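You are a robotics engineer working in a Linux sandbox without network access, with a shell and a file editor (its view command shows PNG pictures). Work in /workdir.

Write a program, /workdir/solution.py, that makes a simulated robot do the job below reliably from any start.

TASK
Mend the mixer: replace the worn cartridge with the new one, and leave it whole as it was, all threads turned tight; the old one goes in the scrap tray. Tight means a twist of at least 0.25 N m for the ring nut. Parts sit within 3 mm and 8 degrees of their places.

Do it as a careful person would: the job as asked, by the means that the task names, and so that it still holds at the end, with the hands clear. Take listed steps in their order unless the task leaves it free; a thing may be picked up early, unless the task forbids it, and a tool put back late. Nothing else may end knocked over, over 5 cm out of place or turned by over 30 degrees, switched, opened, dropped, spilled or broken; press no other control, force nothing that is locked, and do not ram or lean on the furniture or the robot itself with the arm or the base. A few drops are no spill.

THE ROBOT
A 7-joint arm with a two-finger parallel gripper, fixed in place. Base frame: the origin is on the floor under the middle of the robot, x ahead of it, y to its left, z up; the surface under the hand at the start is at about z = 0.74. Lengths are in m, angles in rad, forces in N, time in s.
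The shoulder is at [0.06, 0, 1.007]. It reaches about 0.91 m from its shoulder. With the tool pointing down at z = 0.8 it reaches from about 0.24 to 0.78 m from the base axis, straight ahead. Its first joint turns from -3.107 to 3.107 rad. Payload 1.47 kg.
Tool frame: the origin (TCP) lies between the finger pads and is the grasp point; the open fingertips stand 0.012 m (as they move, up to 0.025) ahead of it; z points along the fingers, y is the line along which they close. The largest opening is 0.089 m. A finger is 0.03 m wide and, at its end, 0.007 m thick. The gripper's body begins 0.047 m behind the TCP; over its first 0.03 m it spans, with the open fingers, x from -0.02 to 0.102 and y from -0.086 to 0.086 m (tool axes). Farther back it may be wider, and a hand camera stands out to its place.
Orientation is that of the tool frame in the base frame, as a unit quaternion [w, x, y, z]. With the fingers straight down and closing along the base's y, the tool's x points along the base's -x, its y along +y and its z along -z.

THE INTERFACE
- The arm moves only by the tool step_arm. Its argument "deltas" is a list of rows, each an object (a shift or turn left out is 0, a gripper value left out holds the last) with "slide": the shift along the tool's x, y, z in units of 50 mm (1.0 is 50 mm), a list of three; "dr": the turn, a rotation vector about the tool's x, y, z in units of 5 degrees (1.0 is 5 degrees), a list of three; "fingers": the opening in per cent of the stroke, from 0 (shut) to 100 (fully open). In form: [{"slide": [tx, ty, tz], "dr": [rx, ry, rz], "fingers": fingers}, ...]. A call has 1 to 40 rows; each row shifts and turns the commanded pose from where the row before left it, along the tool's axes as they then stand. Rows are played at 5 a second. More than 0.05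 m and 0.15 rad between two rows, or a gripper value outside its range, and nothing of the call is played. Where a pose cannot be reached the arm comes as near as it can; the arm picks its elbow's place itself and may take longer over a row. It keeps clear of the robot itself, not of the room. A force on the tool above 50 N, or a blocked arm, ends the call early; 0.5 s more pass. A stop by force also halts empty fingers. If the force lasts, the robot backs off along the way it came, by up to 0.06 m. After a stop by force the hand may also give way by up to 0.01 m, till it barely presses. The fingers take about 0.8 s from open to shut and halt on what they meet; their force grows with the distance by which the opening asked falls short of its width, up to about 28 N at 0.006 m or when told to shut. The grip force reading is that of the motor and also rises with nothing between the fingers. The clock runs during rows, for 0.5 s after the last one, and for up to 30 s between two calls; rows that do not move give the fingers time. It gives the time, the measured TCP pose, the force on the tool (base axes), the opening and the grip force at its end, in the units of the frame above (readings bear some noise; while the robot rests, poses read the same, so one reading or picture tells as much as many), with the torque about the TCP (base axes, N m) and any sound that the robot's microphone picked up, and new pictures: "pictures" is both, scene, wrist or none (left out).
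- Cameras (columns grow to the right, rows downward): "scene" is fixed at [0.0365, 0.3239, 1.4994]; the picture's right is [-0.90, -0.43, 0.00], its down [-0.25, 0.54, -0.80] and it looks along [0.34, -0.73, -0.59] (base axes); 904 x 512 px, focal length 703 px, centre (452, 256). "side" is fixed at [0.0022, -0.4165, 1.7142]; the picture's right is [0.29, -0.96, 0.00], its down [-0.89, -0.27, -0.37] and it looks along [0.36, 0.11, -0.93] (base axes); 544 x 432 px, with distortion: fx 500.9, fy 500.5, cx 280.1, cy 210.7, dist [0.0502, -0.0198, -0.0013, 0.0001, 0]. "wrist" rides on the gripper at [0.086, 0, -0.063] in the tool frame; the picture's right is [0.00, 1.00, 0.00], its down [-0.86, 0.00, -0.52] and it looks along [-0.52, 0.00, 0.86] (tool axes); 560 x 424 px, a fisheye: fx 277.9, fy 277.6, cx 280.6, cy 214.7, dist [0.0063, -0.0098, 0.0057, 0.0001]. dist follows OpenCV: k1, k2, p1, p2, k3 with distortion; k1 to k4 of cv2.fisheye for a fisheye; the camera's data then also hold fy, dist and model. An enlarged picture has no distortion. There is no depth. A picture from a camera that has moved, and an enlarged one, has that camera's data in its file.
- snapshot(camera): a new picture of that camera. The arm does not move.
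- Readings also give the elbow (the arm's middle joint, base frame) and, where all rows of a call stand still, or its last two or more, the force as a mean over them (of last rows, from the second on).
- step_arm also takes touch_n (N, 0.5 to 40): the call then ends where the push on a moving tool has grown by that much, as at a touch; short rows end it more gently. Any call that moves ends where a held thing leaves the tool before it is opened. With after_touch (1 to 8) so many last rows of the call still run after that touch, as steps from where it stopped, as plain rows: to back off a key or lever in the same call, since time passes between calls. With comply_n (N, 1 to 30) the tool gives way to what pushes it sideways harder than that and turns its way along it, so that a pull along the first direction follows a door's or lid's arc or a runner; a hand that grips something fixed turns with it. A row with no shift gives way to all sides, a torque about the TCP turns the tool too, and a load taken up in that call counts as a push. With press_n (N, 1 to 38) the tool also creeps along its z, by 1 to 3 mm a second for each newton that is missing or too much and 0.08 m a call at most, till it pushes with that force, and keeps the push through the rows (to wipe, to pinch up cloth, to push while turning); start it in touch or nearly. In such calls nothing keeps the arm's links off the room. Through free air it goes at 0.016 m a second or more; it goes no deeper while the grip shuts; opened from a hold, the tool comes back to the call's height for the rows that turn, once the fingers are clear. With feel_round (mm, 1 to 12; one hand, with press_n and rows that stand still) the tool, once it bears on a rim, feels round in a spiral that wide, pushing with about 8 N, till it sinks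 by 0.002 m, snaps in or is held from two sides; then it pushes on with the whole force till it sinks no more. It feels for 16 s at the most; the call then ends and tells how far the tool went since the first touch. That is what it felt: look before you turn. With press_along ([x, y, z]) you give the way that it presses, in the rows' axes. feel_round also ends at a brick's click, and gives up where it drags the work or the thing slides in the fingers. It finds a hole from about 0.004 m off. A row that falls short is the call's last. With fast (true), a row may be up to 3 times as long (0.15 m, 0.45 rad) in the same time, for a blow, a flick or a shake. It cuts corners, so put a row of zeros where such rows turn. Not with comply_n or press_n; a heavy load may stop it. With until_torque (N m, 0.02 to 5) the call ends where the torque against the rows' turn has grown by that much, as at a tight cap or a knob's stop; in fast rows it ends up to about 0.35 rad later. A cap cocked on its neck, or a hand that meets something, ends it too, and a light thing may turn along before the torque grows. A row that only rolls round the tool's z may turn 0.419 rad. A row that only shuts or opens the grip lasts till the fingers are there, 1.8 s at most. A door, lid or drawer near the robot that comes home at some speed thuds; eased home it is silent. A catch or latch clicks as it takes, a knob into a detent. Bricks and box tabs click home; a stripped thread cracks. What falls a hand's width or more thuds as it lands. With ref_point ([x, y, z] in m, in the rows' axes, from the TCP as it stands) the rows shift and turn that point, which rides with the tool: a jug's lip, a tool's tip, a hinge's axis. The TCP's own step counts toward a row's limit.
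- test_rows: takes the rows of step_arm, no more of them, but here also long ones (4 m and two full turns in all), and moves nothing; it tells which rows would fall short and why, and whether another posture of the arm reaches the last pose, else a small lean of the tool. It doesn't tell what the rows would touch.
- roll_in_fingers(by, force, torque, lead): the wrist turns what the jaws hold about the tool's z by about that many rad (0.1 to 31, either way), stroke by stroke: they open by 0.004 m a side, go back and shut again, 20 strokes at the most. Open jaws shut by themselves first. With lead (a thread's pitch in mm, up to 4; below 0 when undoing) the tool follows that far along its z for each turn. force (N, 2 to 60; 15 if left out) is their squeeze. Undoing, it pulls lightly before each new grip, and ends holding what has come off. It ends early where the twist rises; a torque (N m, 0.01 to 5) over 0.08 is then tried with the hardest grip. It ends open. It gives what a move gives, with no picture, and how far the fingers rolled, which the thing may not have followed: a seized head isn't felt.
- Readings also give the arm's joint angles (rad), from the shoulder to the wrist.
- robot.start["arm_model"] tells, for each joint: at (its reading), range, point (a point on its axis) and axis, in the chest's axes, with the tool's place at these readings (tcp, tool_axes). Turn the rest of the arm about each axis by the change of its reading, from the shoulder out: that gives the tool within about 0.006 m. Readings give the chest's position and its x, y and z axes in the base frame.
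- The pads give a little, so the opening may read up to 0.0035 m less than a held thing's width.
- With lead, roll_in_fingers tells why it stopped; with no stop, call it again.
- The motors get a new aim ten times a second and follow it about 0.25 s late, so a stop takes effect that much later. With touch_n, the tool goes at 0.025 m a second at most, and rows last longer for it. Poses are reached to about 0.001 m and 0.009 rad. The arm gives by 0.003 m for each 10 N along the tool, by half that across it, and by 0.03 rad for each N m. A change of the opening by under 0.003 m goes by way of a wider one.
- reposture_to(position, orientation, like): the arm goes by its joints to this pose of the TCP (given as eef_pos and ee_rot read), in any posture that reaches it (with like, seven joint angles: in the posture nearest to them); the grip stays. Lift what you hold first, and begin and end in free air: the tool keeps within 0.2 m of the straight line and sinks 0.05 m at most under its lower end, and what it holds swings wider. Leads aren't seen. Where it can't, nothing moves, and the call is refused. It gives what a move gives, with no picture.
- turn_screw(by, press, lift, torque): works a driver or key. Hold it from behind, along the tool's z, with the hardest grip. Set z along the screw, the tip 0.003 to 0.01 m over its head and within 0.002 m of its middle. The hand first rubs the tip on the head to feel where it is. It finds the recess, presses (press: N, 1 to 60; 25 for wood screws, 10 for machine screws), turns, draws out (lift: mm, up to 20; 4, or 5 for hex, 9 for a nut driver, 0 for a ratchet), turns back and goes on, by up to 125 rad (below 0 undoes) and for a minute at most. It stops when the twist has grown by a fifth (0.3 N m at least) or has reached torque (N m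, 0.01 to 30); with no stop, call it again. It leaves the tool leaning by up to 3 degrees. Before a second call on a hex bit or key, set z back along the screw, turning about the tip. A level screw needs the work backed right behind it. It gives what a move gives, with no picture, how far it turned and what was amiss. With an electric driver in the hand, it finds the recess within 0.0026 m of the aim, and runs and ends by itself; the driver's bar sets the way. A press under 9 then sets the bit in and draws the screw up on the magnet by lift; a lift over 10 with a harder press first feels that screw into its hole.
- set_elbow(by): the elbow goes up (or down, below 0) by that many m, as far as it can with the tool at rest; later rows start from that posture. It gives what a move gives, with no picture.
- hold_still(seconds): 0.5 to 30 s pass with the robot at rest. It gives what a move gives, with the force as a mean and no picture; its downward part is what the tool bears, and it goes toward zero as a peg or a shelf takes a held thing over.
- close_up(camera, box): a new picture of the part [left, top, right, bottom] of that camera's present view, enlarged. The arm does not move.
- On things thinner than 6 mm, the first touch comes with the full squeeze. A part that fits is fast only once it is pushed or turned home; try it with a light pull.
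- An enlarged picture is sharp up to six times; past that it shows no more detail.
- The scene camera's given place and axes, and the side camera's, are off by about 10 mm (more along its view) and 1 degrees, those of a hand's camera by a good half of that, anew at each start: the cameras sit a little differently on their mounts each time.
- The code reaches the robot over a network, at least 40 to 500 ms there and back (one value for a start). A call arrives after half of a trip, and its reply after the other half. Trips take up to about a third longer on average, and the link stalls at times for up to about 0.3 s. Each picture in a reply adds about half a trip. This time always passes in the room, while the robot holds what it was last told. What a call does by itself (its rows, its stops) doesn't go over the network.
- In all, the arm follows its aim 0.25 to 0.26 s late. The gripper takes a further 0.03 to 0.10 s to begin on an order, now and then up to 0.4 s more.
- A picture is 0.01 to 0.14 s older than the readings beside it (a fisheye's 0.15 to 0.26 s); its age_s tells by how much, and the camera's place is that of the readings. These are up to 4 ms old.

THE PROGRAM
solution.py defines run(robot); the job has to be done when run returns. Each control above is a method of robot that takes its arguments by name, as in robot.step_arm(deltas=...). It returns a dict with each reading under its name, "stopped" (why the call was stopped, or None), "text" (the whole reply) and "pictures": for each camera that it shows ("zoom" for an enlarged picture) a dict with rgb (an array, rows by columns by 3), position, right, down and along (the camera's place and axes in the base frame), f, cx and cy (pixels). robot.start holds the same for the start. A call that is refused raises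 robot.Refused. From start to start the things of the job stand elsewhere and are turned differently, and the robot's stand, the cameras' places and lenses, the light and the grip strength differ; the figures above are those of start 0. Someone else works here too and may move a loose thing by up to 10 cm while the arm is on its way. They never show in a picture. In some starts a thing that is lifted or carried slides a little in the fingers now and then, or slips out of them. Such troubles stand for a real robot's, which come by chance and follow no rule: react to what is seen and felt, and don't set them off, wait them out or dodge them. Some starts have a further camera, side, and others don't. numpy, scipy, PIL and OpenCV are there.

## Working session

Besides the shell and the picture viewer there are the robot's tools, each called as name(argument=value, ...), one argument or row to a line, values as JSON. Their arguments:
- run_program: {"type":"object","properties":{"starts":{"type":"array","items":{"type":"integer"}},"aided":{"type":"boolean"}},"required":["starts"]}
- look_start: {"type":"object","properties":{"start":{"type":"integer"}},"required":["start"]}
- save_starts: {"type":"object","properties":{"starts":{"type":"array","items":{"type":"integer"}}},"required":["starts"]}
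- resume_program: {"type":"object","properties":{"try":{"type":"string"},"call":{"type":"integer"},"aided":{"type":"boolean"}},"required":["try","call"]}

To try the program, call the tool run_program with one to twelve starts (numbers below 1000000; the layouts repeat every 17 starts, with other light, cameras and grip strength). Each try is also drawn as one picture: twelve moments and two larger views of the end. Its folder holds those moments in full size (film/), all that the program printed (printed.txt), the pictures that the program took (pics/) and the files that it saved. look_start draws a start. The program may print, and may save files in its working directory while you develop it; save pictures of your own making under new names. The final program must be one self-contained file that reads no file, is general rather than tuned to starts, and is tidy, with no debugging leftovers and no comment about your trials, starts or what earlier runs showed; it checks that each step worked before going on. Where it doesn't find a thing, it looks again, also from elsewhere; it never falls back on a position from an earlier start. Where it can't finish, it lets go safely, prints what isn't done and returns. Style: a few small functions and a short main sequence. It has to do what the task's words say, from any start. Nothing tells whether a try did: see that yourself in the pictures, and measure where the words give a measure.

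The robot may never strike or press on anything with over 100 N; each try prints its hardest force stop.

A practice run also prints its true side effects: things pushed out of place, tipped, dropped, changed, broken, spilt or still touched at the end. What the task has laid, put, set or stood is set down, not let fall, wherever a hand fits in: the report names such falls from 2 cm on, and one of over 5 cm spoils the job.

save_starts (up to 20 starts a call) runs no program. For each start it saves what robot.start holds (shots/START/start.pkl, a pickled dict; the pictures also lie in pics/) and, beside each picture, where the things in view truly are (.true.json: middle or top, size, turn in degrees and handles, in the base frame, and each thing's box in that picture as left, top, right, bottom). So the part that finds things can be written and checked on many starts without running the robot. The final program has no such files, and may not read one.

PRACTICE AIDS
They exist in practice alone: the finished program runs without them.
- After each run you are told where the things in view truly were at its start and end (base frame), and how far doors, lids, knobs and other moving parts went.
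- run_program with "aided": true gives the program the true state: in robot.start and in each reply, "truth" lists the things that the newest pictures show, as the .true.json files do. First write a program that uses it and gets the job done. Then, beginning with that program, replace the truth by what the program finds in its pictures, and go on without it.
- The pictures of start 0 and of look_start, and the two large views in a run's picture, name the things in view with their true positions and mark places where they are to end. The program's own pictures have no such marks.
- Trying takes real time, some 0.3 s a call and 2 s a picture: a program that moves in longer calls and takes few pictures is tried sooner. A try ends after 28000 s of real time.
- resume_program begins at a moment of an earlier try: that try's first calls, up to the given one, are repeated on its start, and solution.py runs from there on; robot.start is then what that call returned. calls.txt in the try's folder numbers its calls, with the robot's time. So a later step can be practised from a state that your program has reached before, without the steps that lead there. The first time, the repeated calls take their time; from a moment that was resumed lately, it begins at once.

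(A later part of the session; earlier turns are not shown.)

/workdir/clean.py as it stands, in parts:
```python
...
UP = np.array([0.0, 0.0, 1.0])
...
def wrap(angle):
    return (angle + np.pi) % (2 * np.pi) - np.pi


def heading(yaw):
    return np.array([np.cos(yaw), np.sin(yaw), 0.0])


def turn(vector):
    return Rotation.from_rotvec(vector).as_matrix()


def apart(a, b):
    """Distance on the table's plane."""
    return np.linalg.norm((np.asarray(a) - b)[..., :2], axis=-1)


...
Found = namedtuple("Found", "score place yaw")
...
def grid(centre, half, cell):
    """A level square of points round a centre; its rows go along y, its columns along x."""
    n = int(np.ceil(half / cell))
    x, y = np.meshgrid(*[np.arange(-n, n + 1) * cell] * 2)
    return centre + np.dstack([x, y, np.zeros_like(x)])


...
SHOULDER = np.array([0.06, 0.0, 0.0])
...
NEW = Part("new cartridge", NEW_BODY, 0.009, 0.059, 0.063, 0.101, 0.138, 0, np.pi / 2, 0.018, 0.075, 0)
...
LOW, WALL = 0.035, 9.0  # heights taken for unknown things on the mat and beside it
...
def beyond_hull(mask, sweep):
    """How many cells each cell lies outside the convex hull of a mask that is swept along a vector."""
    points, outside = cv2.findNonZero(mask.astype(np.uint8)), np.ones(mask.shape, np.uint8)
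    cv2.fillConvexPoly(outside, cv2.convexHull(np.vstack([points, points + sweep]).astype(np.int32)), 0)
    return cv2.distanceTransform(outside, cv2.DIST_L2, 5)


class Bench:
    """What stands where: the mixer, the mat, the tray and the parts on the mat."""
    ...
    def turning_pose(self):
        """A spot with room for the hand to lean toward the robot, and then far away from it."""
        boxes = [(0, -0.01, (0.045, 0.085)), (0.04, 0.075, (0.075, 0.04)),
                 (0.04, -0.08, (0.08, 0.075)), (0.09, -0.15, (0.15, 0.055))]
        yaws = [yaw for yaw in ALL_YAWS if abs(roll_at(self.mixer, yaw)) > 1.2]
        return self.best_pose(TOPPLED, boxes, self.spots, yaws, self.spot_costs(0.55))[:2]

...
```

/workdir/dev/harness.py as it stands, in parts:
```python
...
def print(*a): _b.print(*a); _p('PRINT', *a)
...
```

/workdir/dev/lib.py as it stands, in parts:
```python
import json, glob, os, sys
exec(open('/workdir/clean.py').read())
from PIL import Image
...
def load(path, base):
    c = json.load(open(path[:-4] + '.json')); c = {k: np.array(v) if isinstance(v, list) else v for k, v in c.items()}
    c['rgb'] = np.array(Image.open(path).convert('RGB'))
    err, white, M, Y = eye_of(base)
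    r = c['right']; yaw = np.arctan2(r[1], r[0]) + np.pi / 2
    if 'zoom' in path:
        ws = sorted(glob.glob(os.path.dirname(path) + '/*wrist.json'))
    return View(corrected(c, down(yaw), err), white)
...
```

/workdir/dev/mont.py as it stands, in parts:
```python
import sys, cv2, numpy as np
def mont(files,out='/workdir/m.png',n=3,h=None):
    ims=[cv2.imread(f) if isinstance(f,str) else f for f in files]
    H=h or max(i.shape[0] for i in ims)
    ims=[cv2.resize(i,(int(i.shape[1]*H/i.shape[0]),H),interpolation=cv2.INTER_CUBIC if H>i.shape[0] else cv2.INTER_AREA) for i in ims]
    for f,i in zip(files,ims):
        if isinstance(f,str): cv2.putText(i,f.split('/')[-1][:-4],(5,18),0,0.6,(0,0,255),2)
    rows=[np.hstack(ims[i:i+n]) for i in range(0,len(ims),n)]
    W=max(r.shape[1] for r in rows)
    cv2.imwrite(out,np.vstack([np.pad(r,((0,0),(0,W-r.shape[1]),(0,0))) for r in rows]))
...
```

```bash
cd /workdir; cat src/e_job.py; cat dev/build.sh; cat dev/harness.py; cat dev/x_drop.py
```

```text
# ---------------------------------------------------------------- the job

Grip = namedtuple("Grip", "part offset yaw")  # the part's foot in tool axes; its yaw less the tool's
PITCH = 0.0015
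STROKE = 4.4  # the hand's turn for one grip of the nut
THREAD_LENGTH = 0.0044
TIGHT = 0.25  # N m
SEAT_TOLERANCE = 0.0015


class Job:
    def __init__(self, arm, eye, bench):
        self.arm, self.eye, self.bench = arm, eye, bench
        self.mixer = bench.mixer

    def rise(self):
        self.arm.go(self.arm.level(self.mixer[2] + TRAVEL_HEIGHT))

    def travel(self, place, yaw, height=TRAVEL_HEIGHT):
        """Go over a place. Wide turns are made over the mixer, where the hand has room all round."""
        arm = self.arm
        if apart(place, SHOULDER) > REACH:
            raise Setback(f"{np.round(place, 3)} is out of reach")
        if arm.pos[2] < self.mixer[2] + TRAVEL_HEIGHT - 0.01:
            self.rise()
        arm.raise_elbow()
        if abs(roll_at(self.mixer, yaw) - roll_at(self.mixer, arm.yaw)) > 0.25:
            if apart(arm.pos, self.mixer) > 0.01:
                arm.go(self.mixer + height * UP)
            arm.go(self.mixer + height * UP, yaw)
        arm.go(place + height * UP, yaw)

    def scan(self, pattern):
        """Seek a thing all over the mat: from over the mixer, then from beside it."""
        for shift, rolls in ((0, (2.3, 0.8, -0.8, -2.3)), (0.07, (-2.6, -1.55, -0.5, 0.5, 1.55, 2.6))):
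            for roll in rolls:
                yaw = bearing(self.mixer) - roll
                place = self.mixer - shift * heading(yaw)
                self.travel(place if apart(place, SHOULDER) < EASY_REACH else self.mixer, yaw, SURVEY_HEIGHT)
                found = best_find(self.bench, [self.eye.look()], pattern, margin=0.03 + shift)
                if found:
                    return found
        return None

    def seek(self, pattern):
        """Scan for a thing. A handle whose dots don't show has toppled, and is turned until they do."""
        for _ in range(TRIES):
            found = self.scan(pattern)
            if found or pattern is not DOTS:
                return found
            self.turn_over()

    def visit(self, name, pattern, known, choose_pose):
        """Go over a thing on the mat, following it if it has been moved; gives it and the pose."""
        for _ in range(TRIES):
            known = known or self.seek(pattern)
            if not known:
                break
            place, yaw = choose_pose(known)
            self.travel(place, yaw)
            found = find_on_mat(self.bench, self.eye.look(known.place, 0.14), pattern, known.place, 0.11)
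            if found and apart(found.place, known.place) < 0.007:
                period = pattern.period or np.pi
                if abs(wrap((found.yaw - known.yaw) * 2 * np.pi / period)) * period / (2 * np.pi) < 0.2:
                    return found, place, yaw
            if not found:
                self.bench.failed_yaws.append(yaw)
            known = found
        raise Setback(f"the {name} was not found")

    def close_on(self, part):
        if abs(self.arm.fingers(0) - part.width) > 0.0025:
            raise Setback(f"the {part.name} is not between the fingers as it should be")

    def grasp(self, part, foot, part_yaw, yaw):
        """Come down round a part from straight above, and grip it."""
        arm = self.arm
        target = foot + (part.hold + tip_length(part.width)) * UP
        arm.settle(target + 0.022 * UP, yaw)
        for _ in range(2):
            if arm.move(target, yaw, step=0.004, touch_n=7):
                break
        if arm.pos[2] > target[2] + 0.003:
            raise Setback(f"the fingers met something on their way to the {part.name}")
        self.close_on(part)
        return Grip(part, arm.rot.T @ (foot - arm.pos) * [1, 0, 1], wrap(part_yaw - yaw_of(arm.rot)))

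    def lift(self, grip):
        self.arm.grip = grip
        self.arm.go(self.arm.level(self.arm.pos[2] + 0.012), step=0.003)
        self.rise()

    def pick_from_mat(self, part):
        arm, bench = self.arm, self.bench
        arm.fingers(part.width + FINGER_PLAY)
        known, _, yaw = self.visit(part.name, part.pattern, bench.lying.pop(part),
                                   lambda found: bench.grip_pose(part, found))
        bench.lying[part] = known
        bench.failed_yaws.append(yaw)
        arm.go(known.place + (part.hold + tip_length(part.width) + 0.055) * UP)
        view = self.eye.look(known.place + part.height * 0.6 * UP, max(0.045, part.pattern.size))
        found = find_on_mat(bench, view, part.pattern, known.place, 0.015)
        if not found:
            raise Setback(f"the {part.name} is no longer where it was")
        if part.flats:
            yaw += wrap((found.yaw - yaw) * 2 * np.pi / part.flats) * part.flats / (2 * np.pi)
        grip = self.grasp(part, found.place, found.yaw, yaw)
        bench.failed_yaws.clear()
        self.lift(grip)

    def pick_from_mixer(self, part):
        arm, bench = self.arm, self.bench
        yaw = self.mixer_yaw(0)
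        self.travel(self.mixer, bearing(self.mixer) - STROKE / 2 if part is NUT else yaw)
        excess = feel_top(arm, self.mixer, part)
        if excess < -SEAT_TOLERANCE:
            bench.lying[part] = None
            raise Setback(f"the {part.name} is not on the mixer")
        arm.fingers(part.width + FINGER_PLAY)
        grip = self.grasp(part, self.mixer + (part.seat + excess) * UP, bench.yaw, arm.yaw)
        if part is NUT:
            self.unscrew()
        self.lift(grip)

    def mixer_yaw(self, offset):
        """A tool yaw along the spout, forward or back, plus an offset, that the wrist allows."""
        yaw = self.bench.yaw + offset
        return yaw if abs(roll_at(self.mixer, yaw)) < ROLL_LIMIT else yaw + np.pi

    def pick(self, part):
        """Take up a part from where it was last known to be."""
        if part in self.bench.lying:
            self.pick_from_mat(part)
        else:
            self.pick_from_mixer(part)

    def over(self, foot, yaw):
        """The TCP's place that brings the held part's foot to a point."""
        return foot - down(yaw) @ self.arm.grip.offset

    def let_go(self):
        self.arm.fingers(self.arm.grip.part.width + FINGER_PLAY)
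        self.arm.go(self.arm.level(self.arm.pos[2] + 0.045), step=0.015)

    def set_down(self, place):
        """Lower the held part until it stands, and let go."""
        arm = self.arm
        target = self.over(place, arm.yaw)
        arm.go(target + (SLIDE_ROOM + 0.004) * UP)
        if not arm.lower(target[2] - 0.008, 4) or arm.pos[2] > target[2] + SLIDE_ROOM:
            raise Setback(f"the {arm.grip.part.name} did not come to stand")
        self.let_go()

    def park(self):
        """Stand the held part on a free spot of the mat."""
        grip = self.arm.grip
        for _ in range(TRIES):
            place, yaw = self.bench.parking_pose(grip)
            self.travel(place, yaw)
            if self.bench.still_free(self.eye.look(), grip, place, yaw):
                self.bench.lying[grip.part] = Found(1, place, yaw + grip.yaw if grip.part.flats else 0)
                return self.set_down(place)
        raise Setback(f"no spot was free for the {grip.part.name}")

    def turn_over(self):
        """Lay the toppled handle on a free spot, and give it a quarter turn about its lever there."""
        arm, bench = self.arm, self.bench
        bench.lying[TOPPLED] = None
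        self.pick_from_mat(TOPPLED)
        del bench.lying[TOPPLED]
        place, yaw = bench.turning_pose()
        self.travel(place, yaw - arm.grip.yaw)
        self.set_down(place)
        self.travel(place, yaw)
        arm.lean = -0.52
        grip = place + 0.0165 * UP - 0.003 * heading(yaw) - tip_length(TOPPLED.width) * down(yaw, arm.lean)[:, 2]
        arm.settle(grip + 0.04 * UP)
        arm.move(grip, step=0.004, touch_n=7)
        self.close_on(TOPPLED)
        arm.go(grip + 0.012 * UP, step=0.004)
        arm.lean = 0.93
        arm.go(grip + 0.012 * UP, step=0.004)
        arm.move(arm.level(place[2] + 0.02), step=0.001, touch_n=3)
        arm.fingers(TOPPLED.width + FINGER_PLAY)
        arm.go(arm.pos - 0.028 * heading(yaw) + 0.002 * UP, step=0.004)
        arm.lean = 0
        self.rise()

    def remove(self, part):
        """Take a part off the mixer and park it."""
        if not self.arm.grip:
            self.pick(part)
        self.park()

    def scrap(self):
        """Take the worn cartridge out and stand it in the tray."""
        bench = self.bench
        if not self.arm.grip:
            self.pick(WORN)
        bench.tray, place, _ = self.visit("scrap tray", TRAY_RIM, bench.tray, bench.tray_pose)
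        bench.lying[WORN] = Found(1, place, 0)
        bench.failed_yaws.clear()
        self.set_down(place + 0.004 * UP)
        self.rise()
        if not self.eye.look(place + 0.03 * UP, 0.07).find(WORN_BODY, place + 0.004 * UP, 0.012):
            raise Setback("the worn cartridge does not show in the tray")

    def insert(self):
        """Bring the held part onto its place on the mixer, feeling for the way in, and let go."""
        arm, grip = self.arm, self.arm.grip
        part, yaw = grip.part, self.mixer_yaw(-grip.yaw if grip.part.flats else 0)
        self.travel(self.mixer, yaw)
        self.bench.lying.pop(part, None)
        home = self.over(self.mixer + (part.seat + THREAD_LENGTH * (part is NUT)) * UP, yaw)
        above = self.over(self.mixer + (part.rim + SLIDE_ROOM) * UP, yaw)
        slack = SLIDE_ROOM if part is NEW else 0.002  # a cartridge that deep is in the bore
        arm.snapped = False
        for _ in range(3):
            arm.settle(above, yaw)
            arm.lower(home[2] - 0.005, 6)
            for _ in range(2):
                if not arm.snapped and arm.pos[2] > home[2] + slack:
                    arm.play([{}] * 4, press_n=10, feel_round=5)
            if arm.snapped or arm.pos[2] < home[2] + max(slack, 0.011):
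                return self.let_go()
            arm.go(arm.level(above[2]), step=0.01)
        raise Setback(f"the {part.name} does not go onto the mixer")

    def install(self, part):
        """Fit a part, push it home with the fingertips, and make sure that it is seated."""
        arm = self.arm
        if arm.grip or (part not in self.bench.lying and self.stands_on_mixer(part)):
            self.remove(part)
        self.pick_from_mat(part)
        self.insert()
        if part is NUT:
            self.screw_on()
        for force, seconds in ((10, 0), (10, 30), (25, 60)):
            if abs(feel_top(arm, self.mixer, part, force, seconds)) > SEAT_TOLERANCE:
                raise Setback(f"the {part.name} is not seated")
            if arm.snapped or part not in (DOME, HANDLE):
                return
        if part is DOME:
            raise Setback("the dome has not snapped on")

    def stands_on_mixer(self, part):
        self.travel(self.mixer, self.mixer_yaw(0))
        if feel_top(self.arm, self.mixer, part) < -SEAT_TOLERANCE:
            self.bench.lying[part] = None
        return part not in self.bench.lying

    def regrip_nut(self, z, roll):
        """Open, wind the hand back to a roll of the last joint, and grip the nut again."""
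        arm = self.arm
        arm.fingers(NUT.width + FINGER_PLAY)
        arm.spin(roll - roll_at(self.mixer, arm.yaw), step=0.4)
        arm.settle(np.array([*self.mixer[:2], z]))
        self.close_on(NUT)

    def unscrew(self):
        """Turn the gripped nut back, stroke by stroke, until it follows a light pull."""
        arm, z = self.arm, self.arm.pos[2]
        rise, grips = PITCH * STROKE / (2 * np.pi), []
        for stroke in range(1, 13):
            before = arm.pos, arm.rot
            arm.spin(-STROKE, rise)
            after = arm.pos, arm.rot
            arm.move(arm.level(arm.pos[2] + 0.007), step=0.001, touch_n=5)
            if arm.pos[2] > after[0][2] + 0.004:
                return self.refine_axis(grips)
            grips += [before, after]
            self.regrip_nut(z + min(stroke * rise, THREAD_LENGTH), STROKE / 2)
        raise Setback("the ring nut does not come off")

    def refine_axis(self, grips):
        """Correct the mixer's place: the threaded nut drew each grip to its middle, along the tool's y."""
        if len(grips) >= 4:
            offsets = [rot[:2, 1] @ (pos - self.mixer)[:2] for pos, rot in grips]
            self.mixer[:2] += np.linalg.lstsq([rot[:2, 1] for _, rot in grips], offsets, rcond=None)[0]

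    def centre_cartridge(self):
        """Rock the stem between loose fingers, ever less, which leaves the cartridge in the middle
        of its bore. The handle does not hold on a stem that stands off the middle."""
        arm = self.arm
        stem = self.mixer + (NEW.seat + NEW.hold + 0.002 + tip_length(NEW.width)) * UP
        arm.fingers(NUT.width + FINGER_PLAY)
        arm.go(stem, step=0.01)
        for offset in (0, np.pi / 2):
            arm.settle(stem, self.mixer_yaw(offset))
            arm.fingers(NEW.width + 0.003)
            middle = arm.rock(stem, [0.004] * 8)
            arm.rock(middle, np.linspace(0.0035, 0.0021, 14))
            arm.fingers(NEW.width + FINGER_PLAY)

    def screw_on(self):
        """Run the nut down its thread and tighten it."""
        arm = self.arm
        seated = self.mixer[2] + NUT.seat + NUT.hold + tip_length(NUT.width)
        z = seated + THREAD_LENGTH
        for stroke in range(12):
            if stroke == 2:
                self.centre_cartridge()
            self.regrip_nut(z, -STROKE / 2)
            ran_freely = arm.spin(STROKE, step=0.2, press_n=4, until_torque=TIGHT)
            z = max(arm.pos[2], seated)
            if not ran_freely and self.tighten(seated):
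                arm.fingers(NUT.width + FINGER_PLAY)
                return arm.go(arm.level(seated + 0.045), step=0.015)
        raise Setback("the ring nut does not get tight")

    def tighten(self, z):
        """Turn on in small steps until the fingers slip; tells whether the twist was high enough."""
        self.regrip_nut(z, -0.7)
        twists = []
        for _ in range(28):
            self.arm.spin(0.05)
            twists.append(self.arm.now["torque"][2])
        return np.convolve(twists, np.ones(4) / 4, "valid").max() > 1.25 * TIGHT

    def recover(self):
        """After a setback: free the fingers unless they hold a part, and get clear."""
        arm = self.arm
        if not arm.grip:
            arm.fingers(arm.now["opening"] + FINGER_PLAY)
        arm.lean = 0
        arm.move(arm.level(max(arm.pos[2], self.mixer[2] + TRAVEL_HEIGHT)), step=0.012)

    def attempt(self, step, *args):
        """Do a step, beginning it anew after setbacks; tells whether it is done."""
        for _ in range(TRIES):
            try:
                step(*args)
                return True
            except (Setback, self.arm.robot.Refused) as setback:
                print("Setback:", setback)
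                self.recover()
        return False

    def work(self, steps):
        """Do steps in their order; gives the names of those that are left undone."""
        while steps and self.attempt(*steps[0][1:]):
            steps = steps[1:]
        self.attempt(self.stand_clear)
        return [step[0] for step in steps]

    def stand_clear(self):
        if self.arm.grip:
            self.park()
        self.travel(self.mixer, self.arm.yaw, SURVEY_HEIGHT)


def run(robot):
    arm = Arm(robot)
    eye = Eye(arm)
    for _ in range(3):
        try:
            job = Job(arm, eye, survey(arm, eye))
            break
        except (Setback, robot.Refused) as setback:
            print("Setback:", setback)
            arm.move(arm.level(max(arm.pos[2], TABLE_GUESS + SURVEY_HEIGHT)))
    else:
        print("Not done: the mixer could not be measured, so nothing was touched.")
        return
    strip = [("take off the handle", job.remove, HANDLE),
             ("take off the dome", job.remove, DOME),
             ("unscrew the ring nut", job.remove, NUT)]
    swap = [("put the worn cartridge in the scrap tray", job.scrap),
            ("put in the new cartridge", job.install, NEW)]
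    refit = [("screw the ring nut tight", job.install, NUT),
             ("put on the dome", job.install, DOME),
             ("put on the handle", job.install, HANDLE)]
    undone = job.work(strip + swap + refit)
    for _ in range(2):
        if not undone and not arm.snapped:
            print("The handle does not hold, so the cartridge is centred anew.")
            undone = job.work(strip + refit)
    if not undone and not arm.snapped:
        undone = ["make the handle hold"]
    print("Not done: " + "; ".join(undone) if undone else "The mixer is mended.")
#!/bin/bash
cd /workdir; cat src/[a-e]_*.py > clean.py
if [ "$1" = final ]; then cp clean.py solution.py; else cat clean.py dev/harness.py $1 > solution.py; fi
python3 -c "import runpy;runpy.run_path('clean.py')" && python3 -m pyflakes clean.py 2>/dev/null; wc -l clean.py


# ======== development harness (not part of the program) ========
import builtins as _b, json as _json, inspect as _ins
_log = open('log.txt', 'w'); _truth = {}; _n = [0]
np.set_printoptions(precision=4, suppress=True, linewidth=200)
def _p(*a): _b.print(*a, file=_log, flush=True)
def print(*a): _b.print(*a); _p('PRINT', *a)
def _who():
    return '>'.join(f.function for f in _ins.stack(0)[::-1] if f.function in ('turn_over','survey','find_mixer','feel_top','scan','visit','grasp','lift','set_down','park','scrap','insert','unscrew','screw_on','centre_cartridge','tighten','recover','travel','let_go','pick_from_mat','pick_from_mixer'))
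class _Spy:
    def __init__(s, robot):
        s._r = robot; s.start = robot.start; s.Refused = robot.Refused; s._note(robot.start)
    def _note(s, r):
        for t in r.get('truth') or []: _truth[t['name']] = dict(t, n=_n[0])
    def __getattr__(s, name):
        def call(**k):
            r = getattr(s._r, name)(**k); _n[0] += 1; s._note(r)
            if name in ('snapshot', 'close_up'):
                _p('PIC', _json.dumps({'tag': _who(), 'n': _n[0], 'truth': {n: t for n, t in _truth.items() if any(w in n for w in ('cartridge','dome','mixer','nut','scrap','leaflet'))}}))
            else:
                R = Rotation.from_quat(np.roll(r['ee_rot'], -1)).as_matrix()
                _p('  #%d' % _n[0], name[:4], _who(), *[a for a in k if a not in ('deltas','position','orientation','like')], 't%.0f' % r['t'], r['eef_pos'], 'y%.1f' % np.degrees(yaw_of(R)), 'F', r['force'], 'T', r['torque'][2], 'o', r['opening'], 'j', *(r['joint angles'] if 'turn_over' in _who() else (r['joint angles'][2], r['joint angles'][6])), r.get('heard', ''), (r['stopped'] or '')[:70])
            return r
        return call
_NAMES = {id(DOTS): 'mixer handle', id(DOME_TOP): 'dome cover', id(NUT_TOP): 'ring nut', id(NEW_BODY): 'new cartridge', id(WORN_BODY): 'worn cartridge', id(TRAY_RIM): 'scrap', id(BOARD): 'board', id(HUB_AND_LEVER): 'toppled'}
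def _where(name):
    t = _truth[name]; yaw = np.radians(t['yaw']); p = np.array(t.get('centre') or t['top'])
    return (p - 0.036 * heading(yaw) if name == 'mixer handle' else p), yaw, t.get('tilt')
_find = View.find
def _spy_find(self, pattern, near, reach, *a):
    f = _find(self, pattern, near, reach, *a); name = _NAMES.get(id(pattern), '?'); e = ''
    if f and name in _truth:
        p, y, tilt = _where(name); yy = cartridge_yaw(self, f.place) if name == 'new cartridge' else f.yaw if pattern.period else None
        e = 'err %.1f' % (apart(p, f.place) * 1000) + ('' if yy is None else ' yaw %.1f' % np.degrees(wrap(2 * (yy - y)) / 2))
    _p('FIND', _n[0], name, 'reach %.3f' % reach, 'none' if not f else '%.2f %s' % (f.score, f.place), e)
    return f
View.find = _spy_find
_cal = calibrate
def calibrate(*a):
    o = _cal(*a); _p('CAL', len(a[0]), o[0] * 1000, o[1], '%.1f' % np.degrees(o[2])); return o
_feel = feel_top
def feel_top(arm, m, part, *a):
    o = _feel(arm, m, part, *a); _p('FEEL', part.name, '%.1f' % (o * 1000), arm.snapped); return o
_best = Bench.best_pose
def _spy_best(self, part, boxes, places, yaws, costs=0):
    o = _best(self, part, boxes, places, yaws, costs)
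    _p('POSE', part.name, len(places), np.round((o[0] - self.mixer) @ turn(self.yaw * UP), 3)[:2], 'yaw %.0f room %.3f' % (np.degrees(wrap(o[1] - self.yaw)), o[2]))
    if len(places) > 100 and part in (HANDLE, TOPPLED):
        im = np.zeros((420, 420, 3), np.uint8)
        for pts, col in ((self.spots, (80, 80, 0)), (self.obstacles[self.obstacles[:, 2] < 0.05], (0, 255, 255)), (self.obstacles[self.obstacles[:, 2] > 0.05], (0, 0, 255)), (o[0][None], (255, 255, 255))):
            for q in (pts - self.mixer) @ turn(self.yaw * UP): cv2.circle(im, (int(210 + q[0] * 500), int(210 - q[1] * 500)), 2, col, -1)
        cv2.imwrite('map.png', im)
    return o
Bench.best_pose = _spy_best
_survey = survey
def survey(arm, eye):
    b = _survey(arm, eye); import pickle; pickle.dump({k: ({p.name: f and tuple(f) for p, f in v.items()} if k == 'lying' else v and tuple(v) if k == 'tray' else v) for k, v in vars(b).items()}, open('bench.pkl', 'wb')); _p('EYE', _json.dumps([eye.error.tolist(), eye.white.tolist(), b.mixer.tolist(), b.yaw])); return b
_run = run
def run(robot):
    _run(_Spy(robot))

class _Done(Exception): pass
_st = {'turned': 0, 'drops': 0}
_park, _turn_over = Job.park, Job.turn_over
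def _tilt(job):
    job.arm.robot.snapshot(camera='wrist'); t = _truth['mixer handle']; return t['centre'], t['yaw'], t['tilt']
def _dpark(self):
    arm = self.arm
    if _st['turned']:
        _park(self); self.rise(); print('END', _tilt(self)); raise _Done
    _st['drops'] += 1
    if _st['drops'] > 4: raise _Done
    place, yaw = self.bench.parking_pose(arm.grip)
    self.travel(place, yaw)
    self.bench.lying[HANDLE] = Found(1, place, yaw + arm.grip.yaw)
    rng = np.random.default_rng(int(arm.now['t'] * 100))
    arm.go(place + rng.uniform(0.09, 0.14) * UP)
    arm.play([{'dr': [rng.choice([-1, 1]) * rng.uniform(0.8, 1.6), 0, 0]}] * 3 + [{'dr': [0, 0, 0]}]); arm.aim = arm.pos, arm.rot
    arm.fingers(0.045); arm.go(arm.level(0.97)); print('DROPPED', _tilt(self))
    raise Setback('dropped by the harness')
def _dturn(self):
    _st['turned'] += 1; _turn_over(self); print('TURNED', _tilt(self))
Job.park, Job.turn_over = _dpark, _dturn
def run(robot):
    try: _run(_Spy(robot))
    except _Done: pass
```

```bash
cd /workdir; ls; ls -d tries/* 2>/dev/null | tail -5; find . -name bench.pkl | sort | tail -40; cat dev/sum.py; cat dev/rl.sh; cat dev/resume.py; cat dev/sub.py
```

```text
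clean.py
dev
m.png
m_scene.png
m_wrist.png
pics
runs
shots
show.py
solution.py
src
src_ctx4
start0
./runs/033_start212/bench.pkl
./runs/033_start237/bench.pkl
./runs/033_start238/bench.pkl
./runs/033_start239/bench.pkl
./runs/033_start240/bench.pkl
./runs/033_start241/bench.pkl
./runs/033_start242/bench.pkl
./runs/033_start243/bench.pkl
./runs/033_start244/bench.pkl
./runs/033_start245/bench.pkl
./runs/033_start247/bench.pkl
./runs/033_start248/bench.pkl
./runs/045_start11/bench.pkl
./runs/045_start3/bench.pkl
./runs/046_start2/bench.pkl
./runs/046_start5/bench.pkl
./runs/046_start7/bench.pkl
./runs/051_start11/bench.pkl
./runs/051_start2/bench.pkl
./runs/051_start3/bench.pkl
./runs/051_start7/bench.pkl
import json,glob,re,sys
for r in sorted(glob.glob(f'/workdir/runs/{sys.argv[1]}_*')):
    L=open(r+'/log.txt').read().split('\n')
    i=[k for k,l in enumerate(L) if l.startswith('FEEL dome')]
    snd=''.join(w[0] for l in L[i[-1] if i else 0:] for w in re.findall(r'\b(snap|pop)\b',l) if l.startswith('  #'))
    print(r.split('_')[-1],snd,*[l for l in L if l.startswith('RESID')],'| feel',*[l.split()[-2] for l in L if l.startswith('FEEL')][1:],'| rounds',sum('feel_round' in l for l in L),'| room',min([1]+[float(l.split()[-1]) for l in L if l.startswith('POSE')]),'| park',*[re.search(r'\[.*\]',l).group().replace(' ','') for l in L if re.match(r'POSE [a-z ]* \d{3} ',l)])
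grep -v "^PIC" runs/$1/log.txt | awk '/DROPPED|^EYE.*resume/{f=1} f' | grep -v "none $\|>scan\|>travel\|feel_top\|recover\|FEEL" | sed 's/pick_from_mat>visit>//; s/turn_over/TO/; s/pick_from_mat/pick/; s/stopped in.*\(force on\|left the\).*/STOP \1/; s/ j [-0-9. ]*/ /; s/ T [-0-9.]* / /; s/step //' | cut -c1-135
"""resume.py 'RUN[,RUN..]' BODY.py : builds solution.py that restores the bench of the run whose mixer is nearest and runs BODY"""
import sys, json, subprocess, base64, zlib
data = []
for run in sys.argv[1].split(','):
    eye = [l for l in open(f'/workdir/runs/{run}/log.txt') if l.startswith('EYE')][-1][4:].strip()
    data.append((eye, base64.b64encode(zlib.compress(open(f'/workdir/runs/{run}/bench.pkl', 'rb').read())).decode()))
open('/tmp/x_res.py', 'w').write(f'''
_DATA = {data!r}
def _job(robot, k=0):
    import pickle, base64, zlib
    robot.start['pictures'] = robot.snapshot(camera='wrist')['pictures']
    arm = Arm(robot); eye = Eye(arm); e = _json.loads(_DATA[k][0]); eye.error, eye.white = np.array(e[0]), np.array(e[1])
    d = pickle.loads(zlib.decompress(base64.b64decode(_DATA[k][1]))); b = Bench.__new__(Bench); vars(b).update(d)
    b.away = heading(b.yaw + np.pi / 2) * np.sign(b.mixer @ heading(b.yaw + np.pi / 2))
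    b.tray = b.tray and Found(*b.tray); b.lying = {{p: f and Found(*f) for p in (NEW,) for f in [d['lying'].get(p.name)]}}
    _p('EYE', _DATA[k][0])
    return Job(arm, eye, b)
''' + open(sys.argv[2]).read())
subprocess.run(['/workdir/dev/build.sh', '/tmp/x_res.py'])
def sub(f,*pairs):
    f='/workdir/src/'+f if '/' not in f else f
    s=open(f).read()
    for a,b in pairs:
        assert s.count(a)==1,(f,a,s.count(a)); s=s.replace(a,b)
    open(f,'w').write(s)
```

```bash
cd /workdir; cat > dev/turnmap.py <<'EOF'
import pickle, glob, runpy, numpy as np, cv2, sys
G = runpy.run_path('/workdir/clean.py'); globals().update(G)
ims=[]
for f in sorted(glob.glob('/workdir/runs/033*/bench.pkl')+glob.glob('/workdir/runs/051*/bench.pkl')):
    d = pickle.load(open(f,'rb')); b = Bench.__new__(Bench); vars(b).update(d)
    b.away = heading(b.yaw + np.pi / 2) * np.sign(b.mixer @ heading(b.yaw + np.pi / 2))
    b.tray = b.tray and Found(*b.tray[:3]); b.lying = {NEW: d['lying'].get(NEW.name) and Found(*d['lying'][NEW.name][:3])}
    if '033' in f:
        mat = b.beyond==0
        cells = grid(b.mixer, 0.42, 0.005)*[1,1,0]
        walls = np.abs(beyond_hull(mat, -len(mat) * b.away[:2]) * 0.005 - 0.034) < 0.007
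        b.obstacles = np.vstack([b.obstacles[b.obstacles[:,2]<1], cells[::2,::2][walls[::2,::2]]+WALL*UP])
    rec=[]
    bp = Bench.best_pose
    def spy(*a,**k):
        o=bp(b,*a,**k); rec.append(o); return o
    b.best_pose=spy
    b.turning_pose(); o=rec[-1]
    L=lambda p:(p-b.mixer)@turn(b.yaw*UP)
    print(f.split('/')[-2], int(f.split('/')[-2].split('start')[1])%17, b.mixer[:2].round(2), 'spot', L(o[0])[:2].round(3), 'yaw %.0f'%np.degrees(wrap(o[1]-b.yaw)), 'room %.3f'%o[2], 'reach %.3f'%apart(o[0],SHOULDER))
    im = np.zeros((330, 330, 3), np.uint8)
    px=lambda q:(int(165 + q[0] * 500), int(150 - q[1] * 500))
    for pts, col in ((b.spots, (80, 80, 0)), (b.obstacles[b.obstacles[:, 2] < 0.05], (0, 255, 255)), (b.obstacles[b.obstacles[:, 2] > 0.05], (0, 0, 255)), (o[0][None], (255, 255, 255))):
        for q in L(pts): cv2.circle(im, px(q), 2, col, -1)
    cv2.line(im,px(L(o[0])),px(L(o[0]-0.15*heading(o[1]))),(255,255,255),1)
    if b.lying[NEW]: cv2.circle(im,px(L(b.lying[NEW].place)),9,(255,0,0),-1)
    if b.tray: cv2.circle(im,px(L(b.tray.place)),9,(255,0,255),-1)
    cv2.line(im,px(np.zeros(2)),px(L(SHOULDER)),(0,255,0),1)
    cv2.putText(im,f.split('start')[1].split('/')[0],(5,20),0,0.6,(255,255,255))
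    ims.append(im)
cv2.imwrite('/workdir/m.png',np.vstack([np.hstack(ims[i:i+4]) for i in range(0,16,4)]))
EOF
dev/build.sh; python3 dev/turnmap.py
```

```text
1046 clean.py
033_start212 8 [0.42 0.53] spot [-0.13 -0.15] yaw -90 room -0.015 reach 0.446
033_start237 16 [ 0.44 -0.46] spot [-0.13 -0.1 ] yaw -90 room -0.015 reach 0.434
033_start238 0 [ 0.43 -0.27] spot [-0.06 -0.16] yaw -67 room -0.003 reach 0.297
033_start239 1 [0.46 0.48] spot [-0.11 -0.12] yaw -90 room 0.007 reach 0.468
033_start240 2 [ 0.43 -0.27] spot [-0.12  -0.111] yaw -90 room -0.005 reach 0.302
033_start241 3 [0.36 0.58] spot [-0.118 -0.152] yaw 136 room -0.017 reach 0.472
033_start242 4 [0.36 0.48] spot [ 0.02 -0.12] yaw 135 room 0.000 reach 0.488
033_start243 5 [0.32 0.53] spot [-0.079 -0.131] yaw 135 room 0.002 reach 0.441
033_start244 6 [ 0.44 -0.41] spot [-0.12 -0.12] yaw -90 room -0.005 reach 0.390
033_start245 7 [ 0.44 -0.36] spot [-0.11 -0.13] yaw -90 room 0.005 reach 0.353
033_start247 9 [ 0.44 -0.41] spot [-0.12 -0.19] yaw -90 room -0.005 reach 0.348
033_start248 10 [0.42 0.49] spot [-0.109 -0.121] yaw -89 room 0.005 reach 0.440
051_start11 11 [ 0.43 -0.47] spot [-0.13 -0.18] yaw 112 room -0.009 reach 0.388
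051_start2 2 [ 0.43 -0.27] spot [-0.121 -0.119] yaw -90 room -0.005 reach 0.293
051_start3 3 [0.37 0.59] spot [-0.11 -0.15] yaw 135 room -0.020 reach 0.477
051_start7 7 [ 0.43 -0.36] spot [ 0.011 -0.13 ] yaw 136 room 0.007 reach 0.448
```

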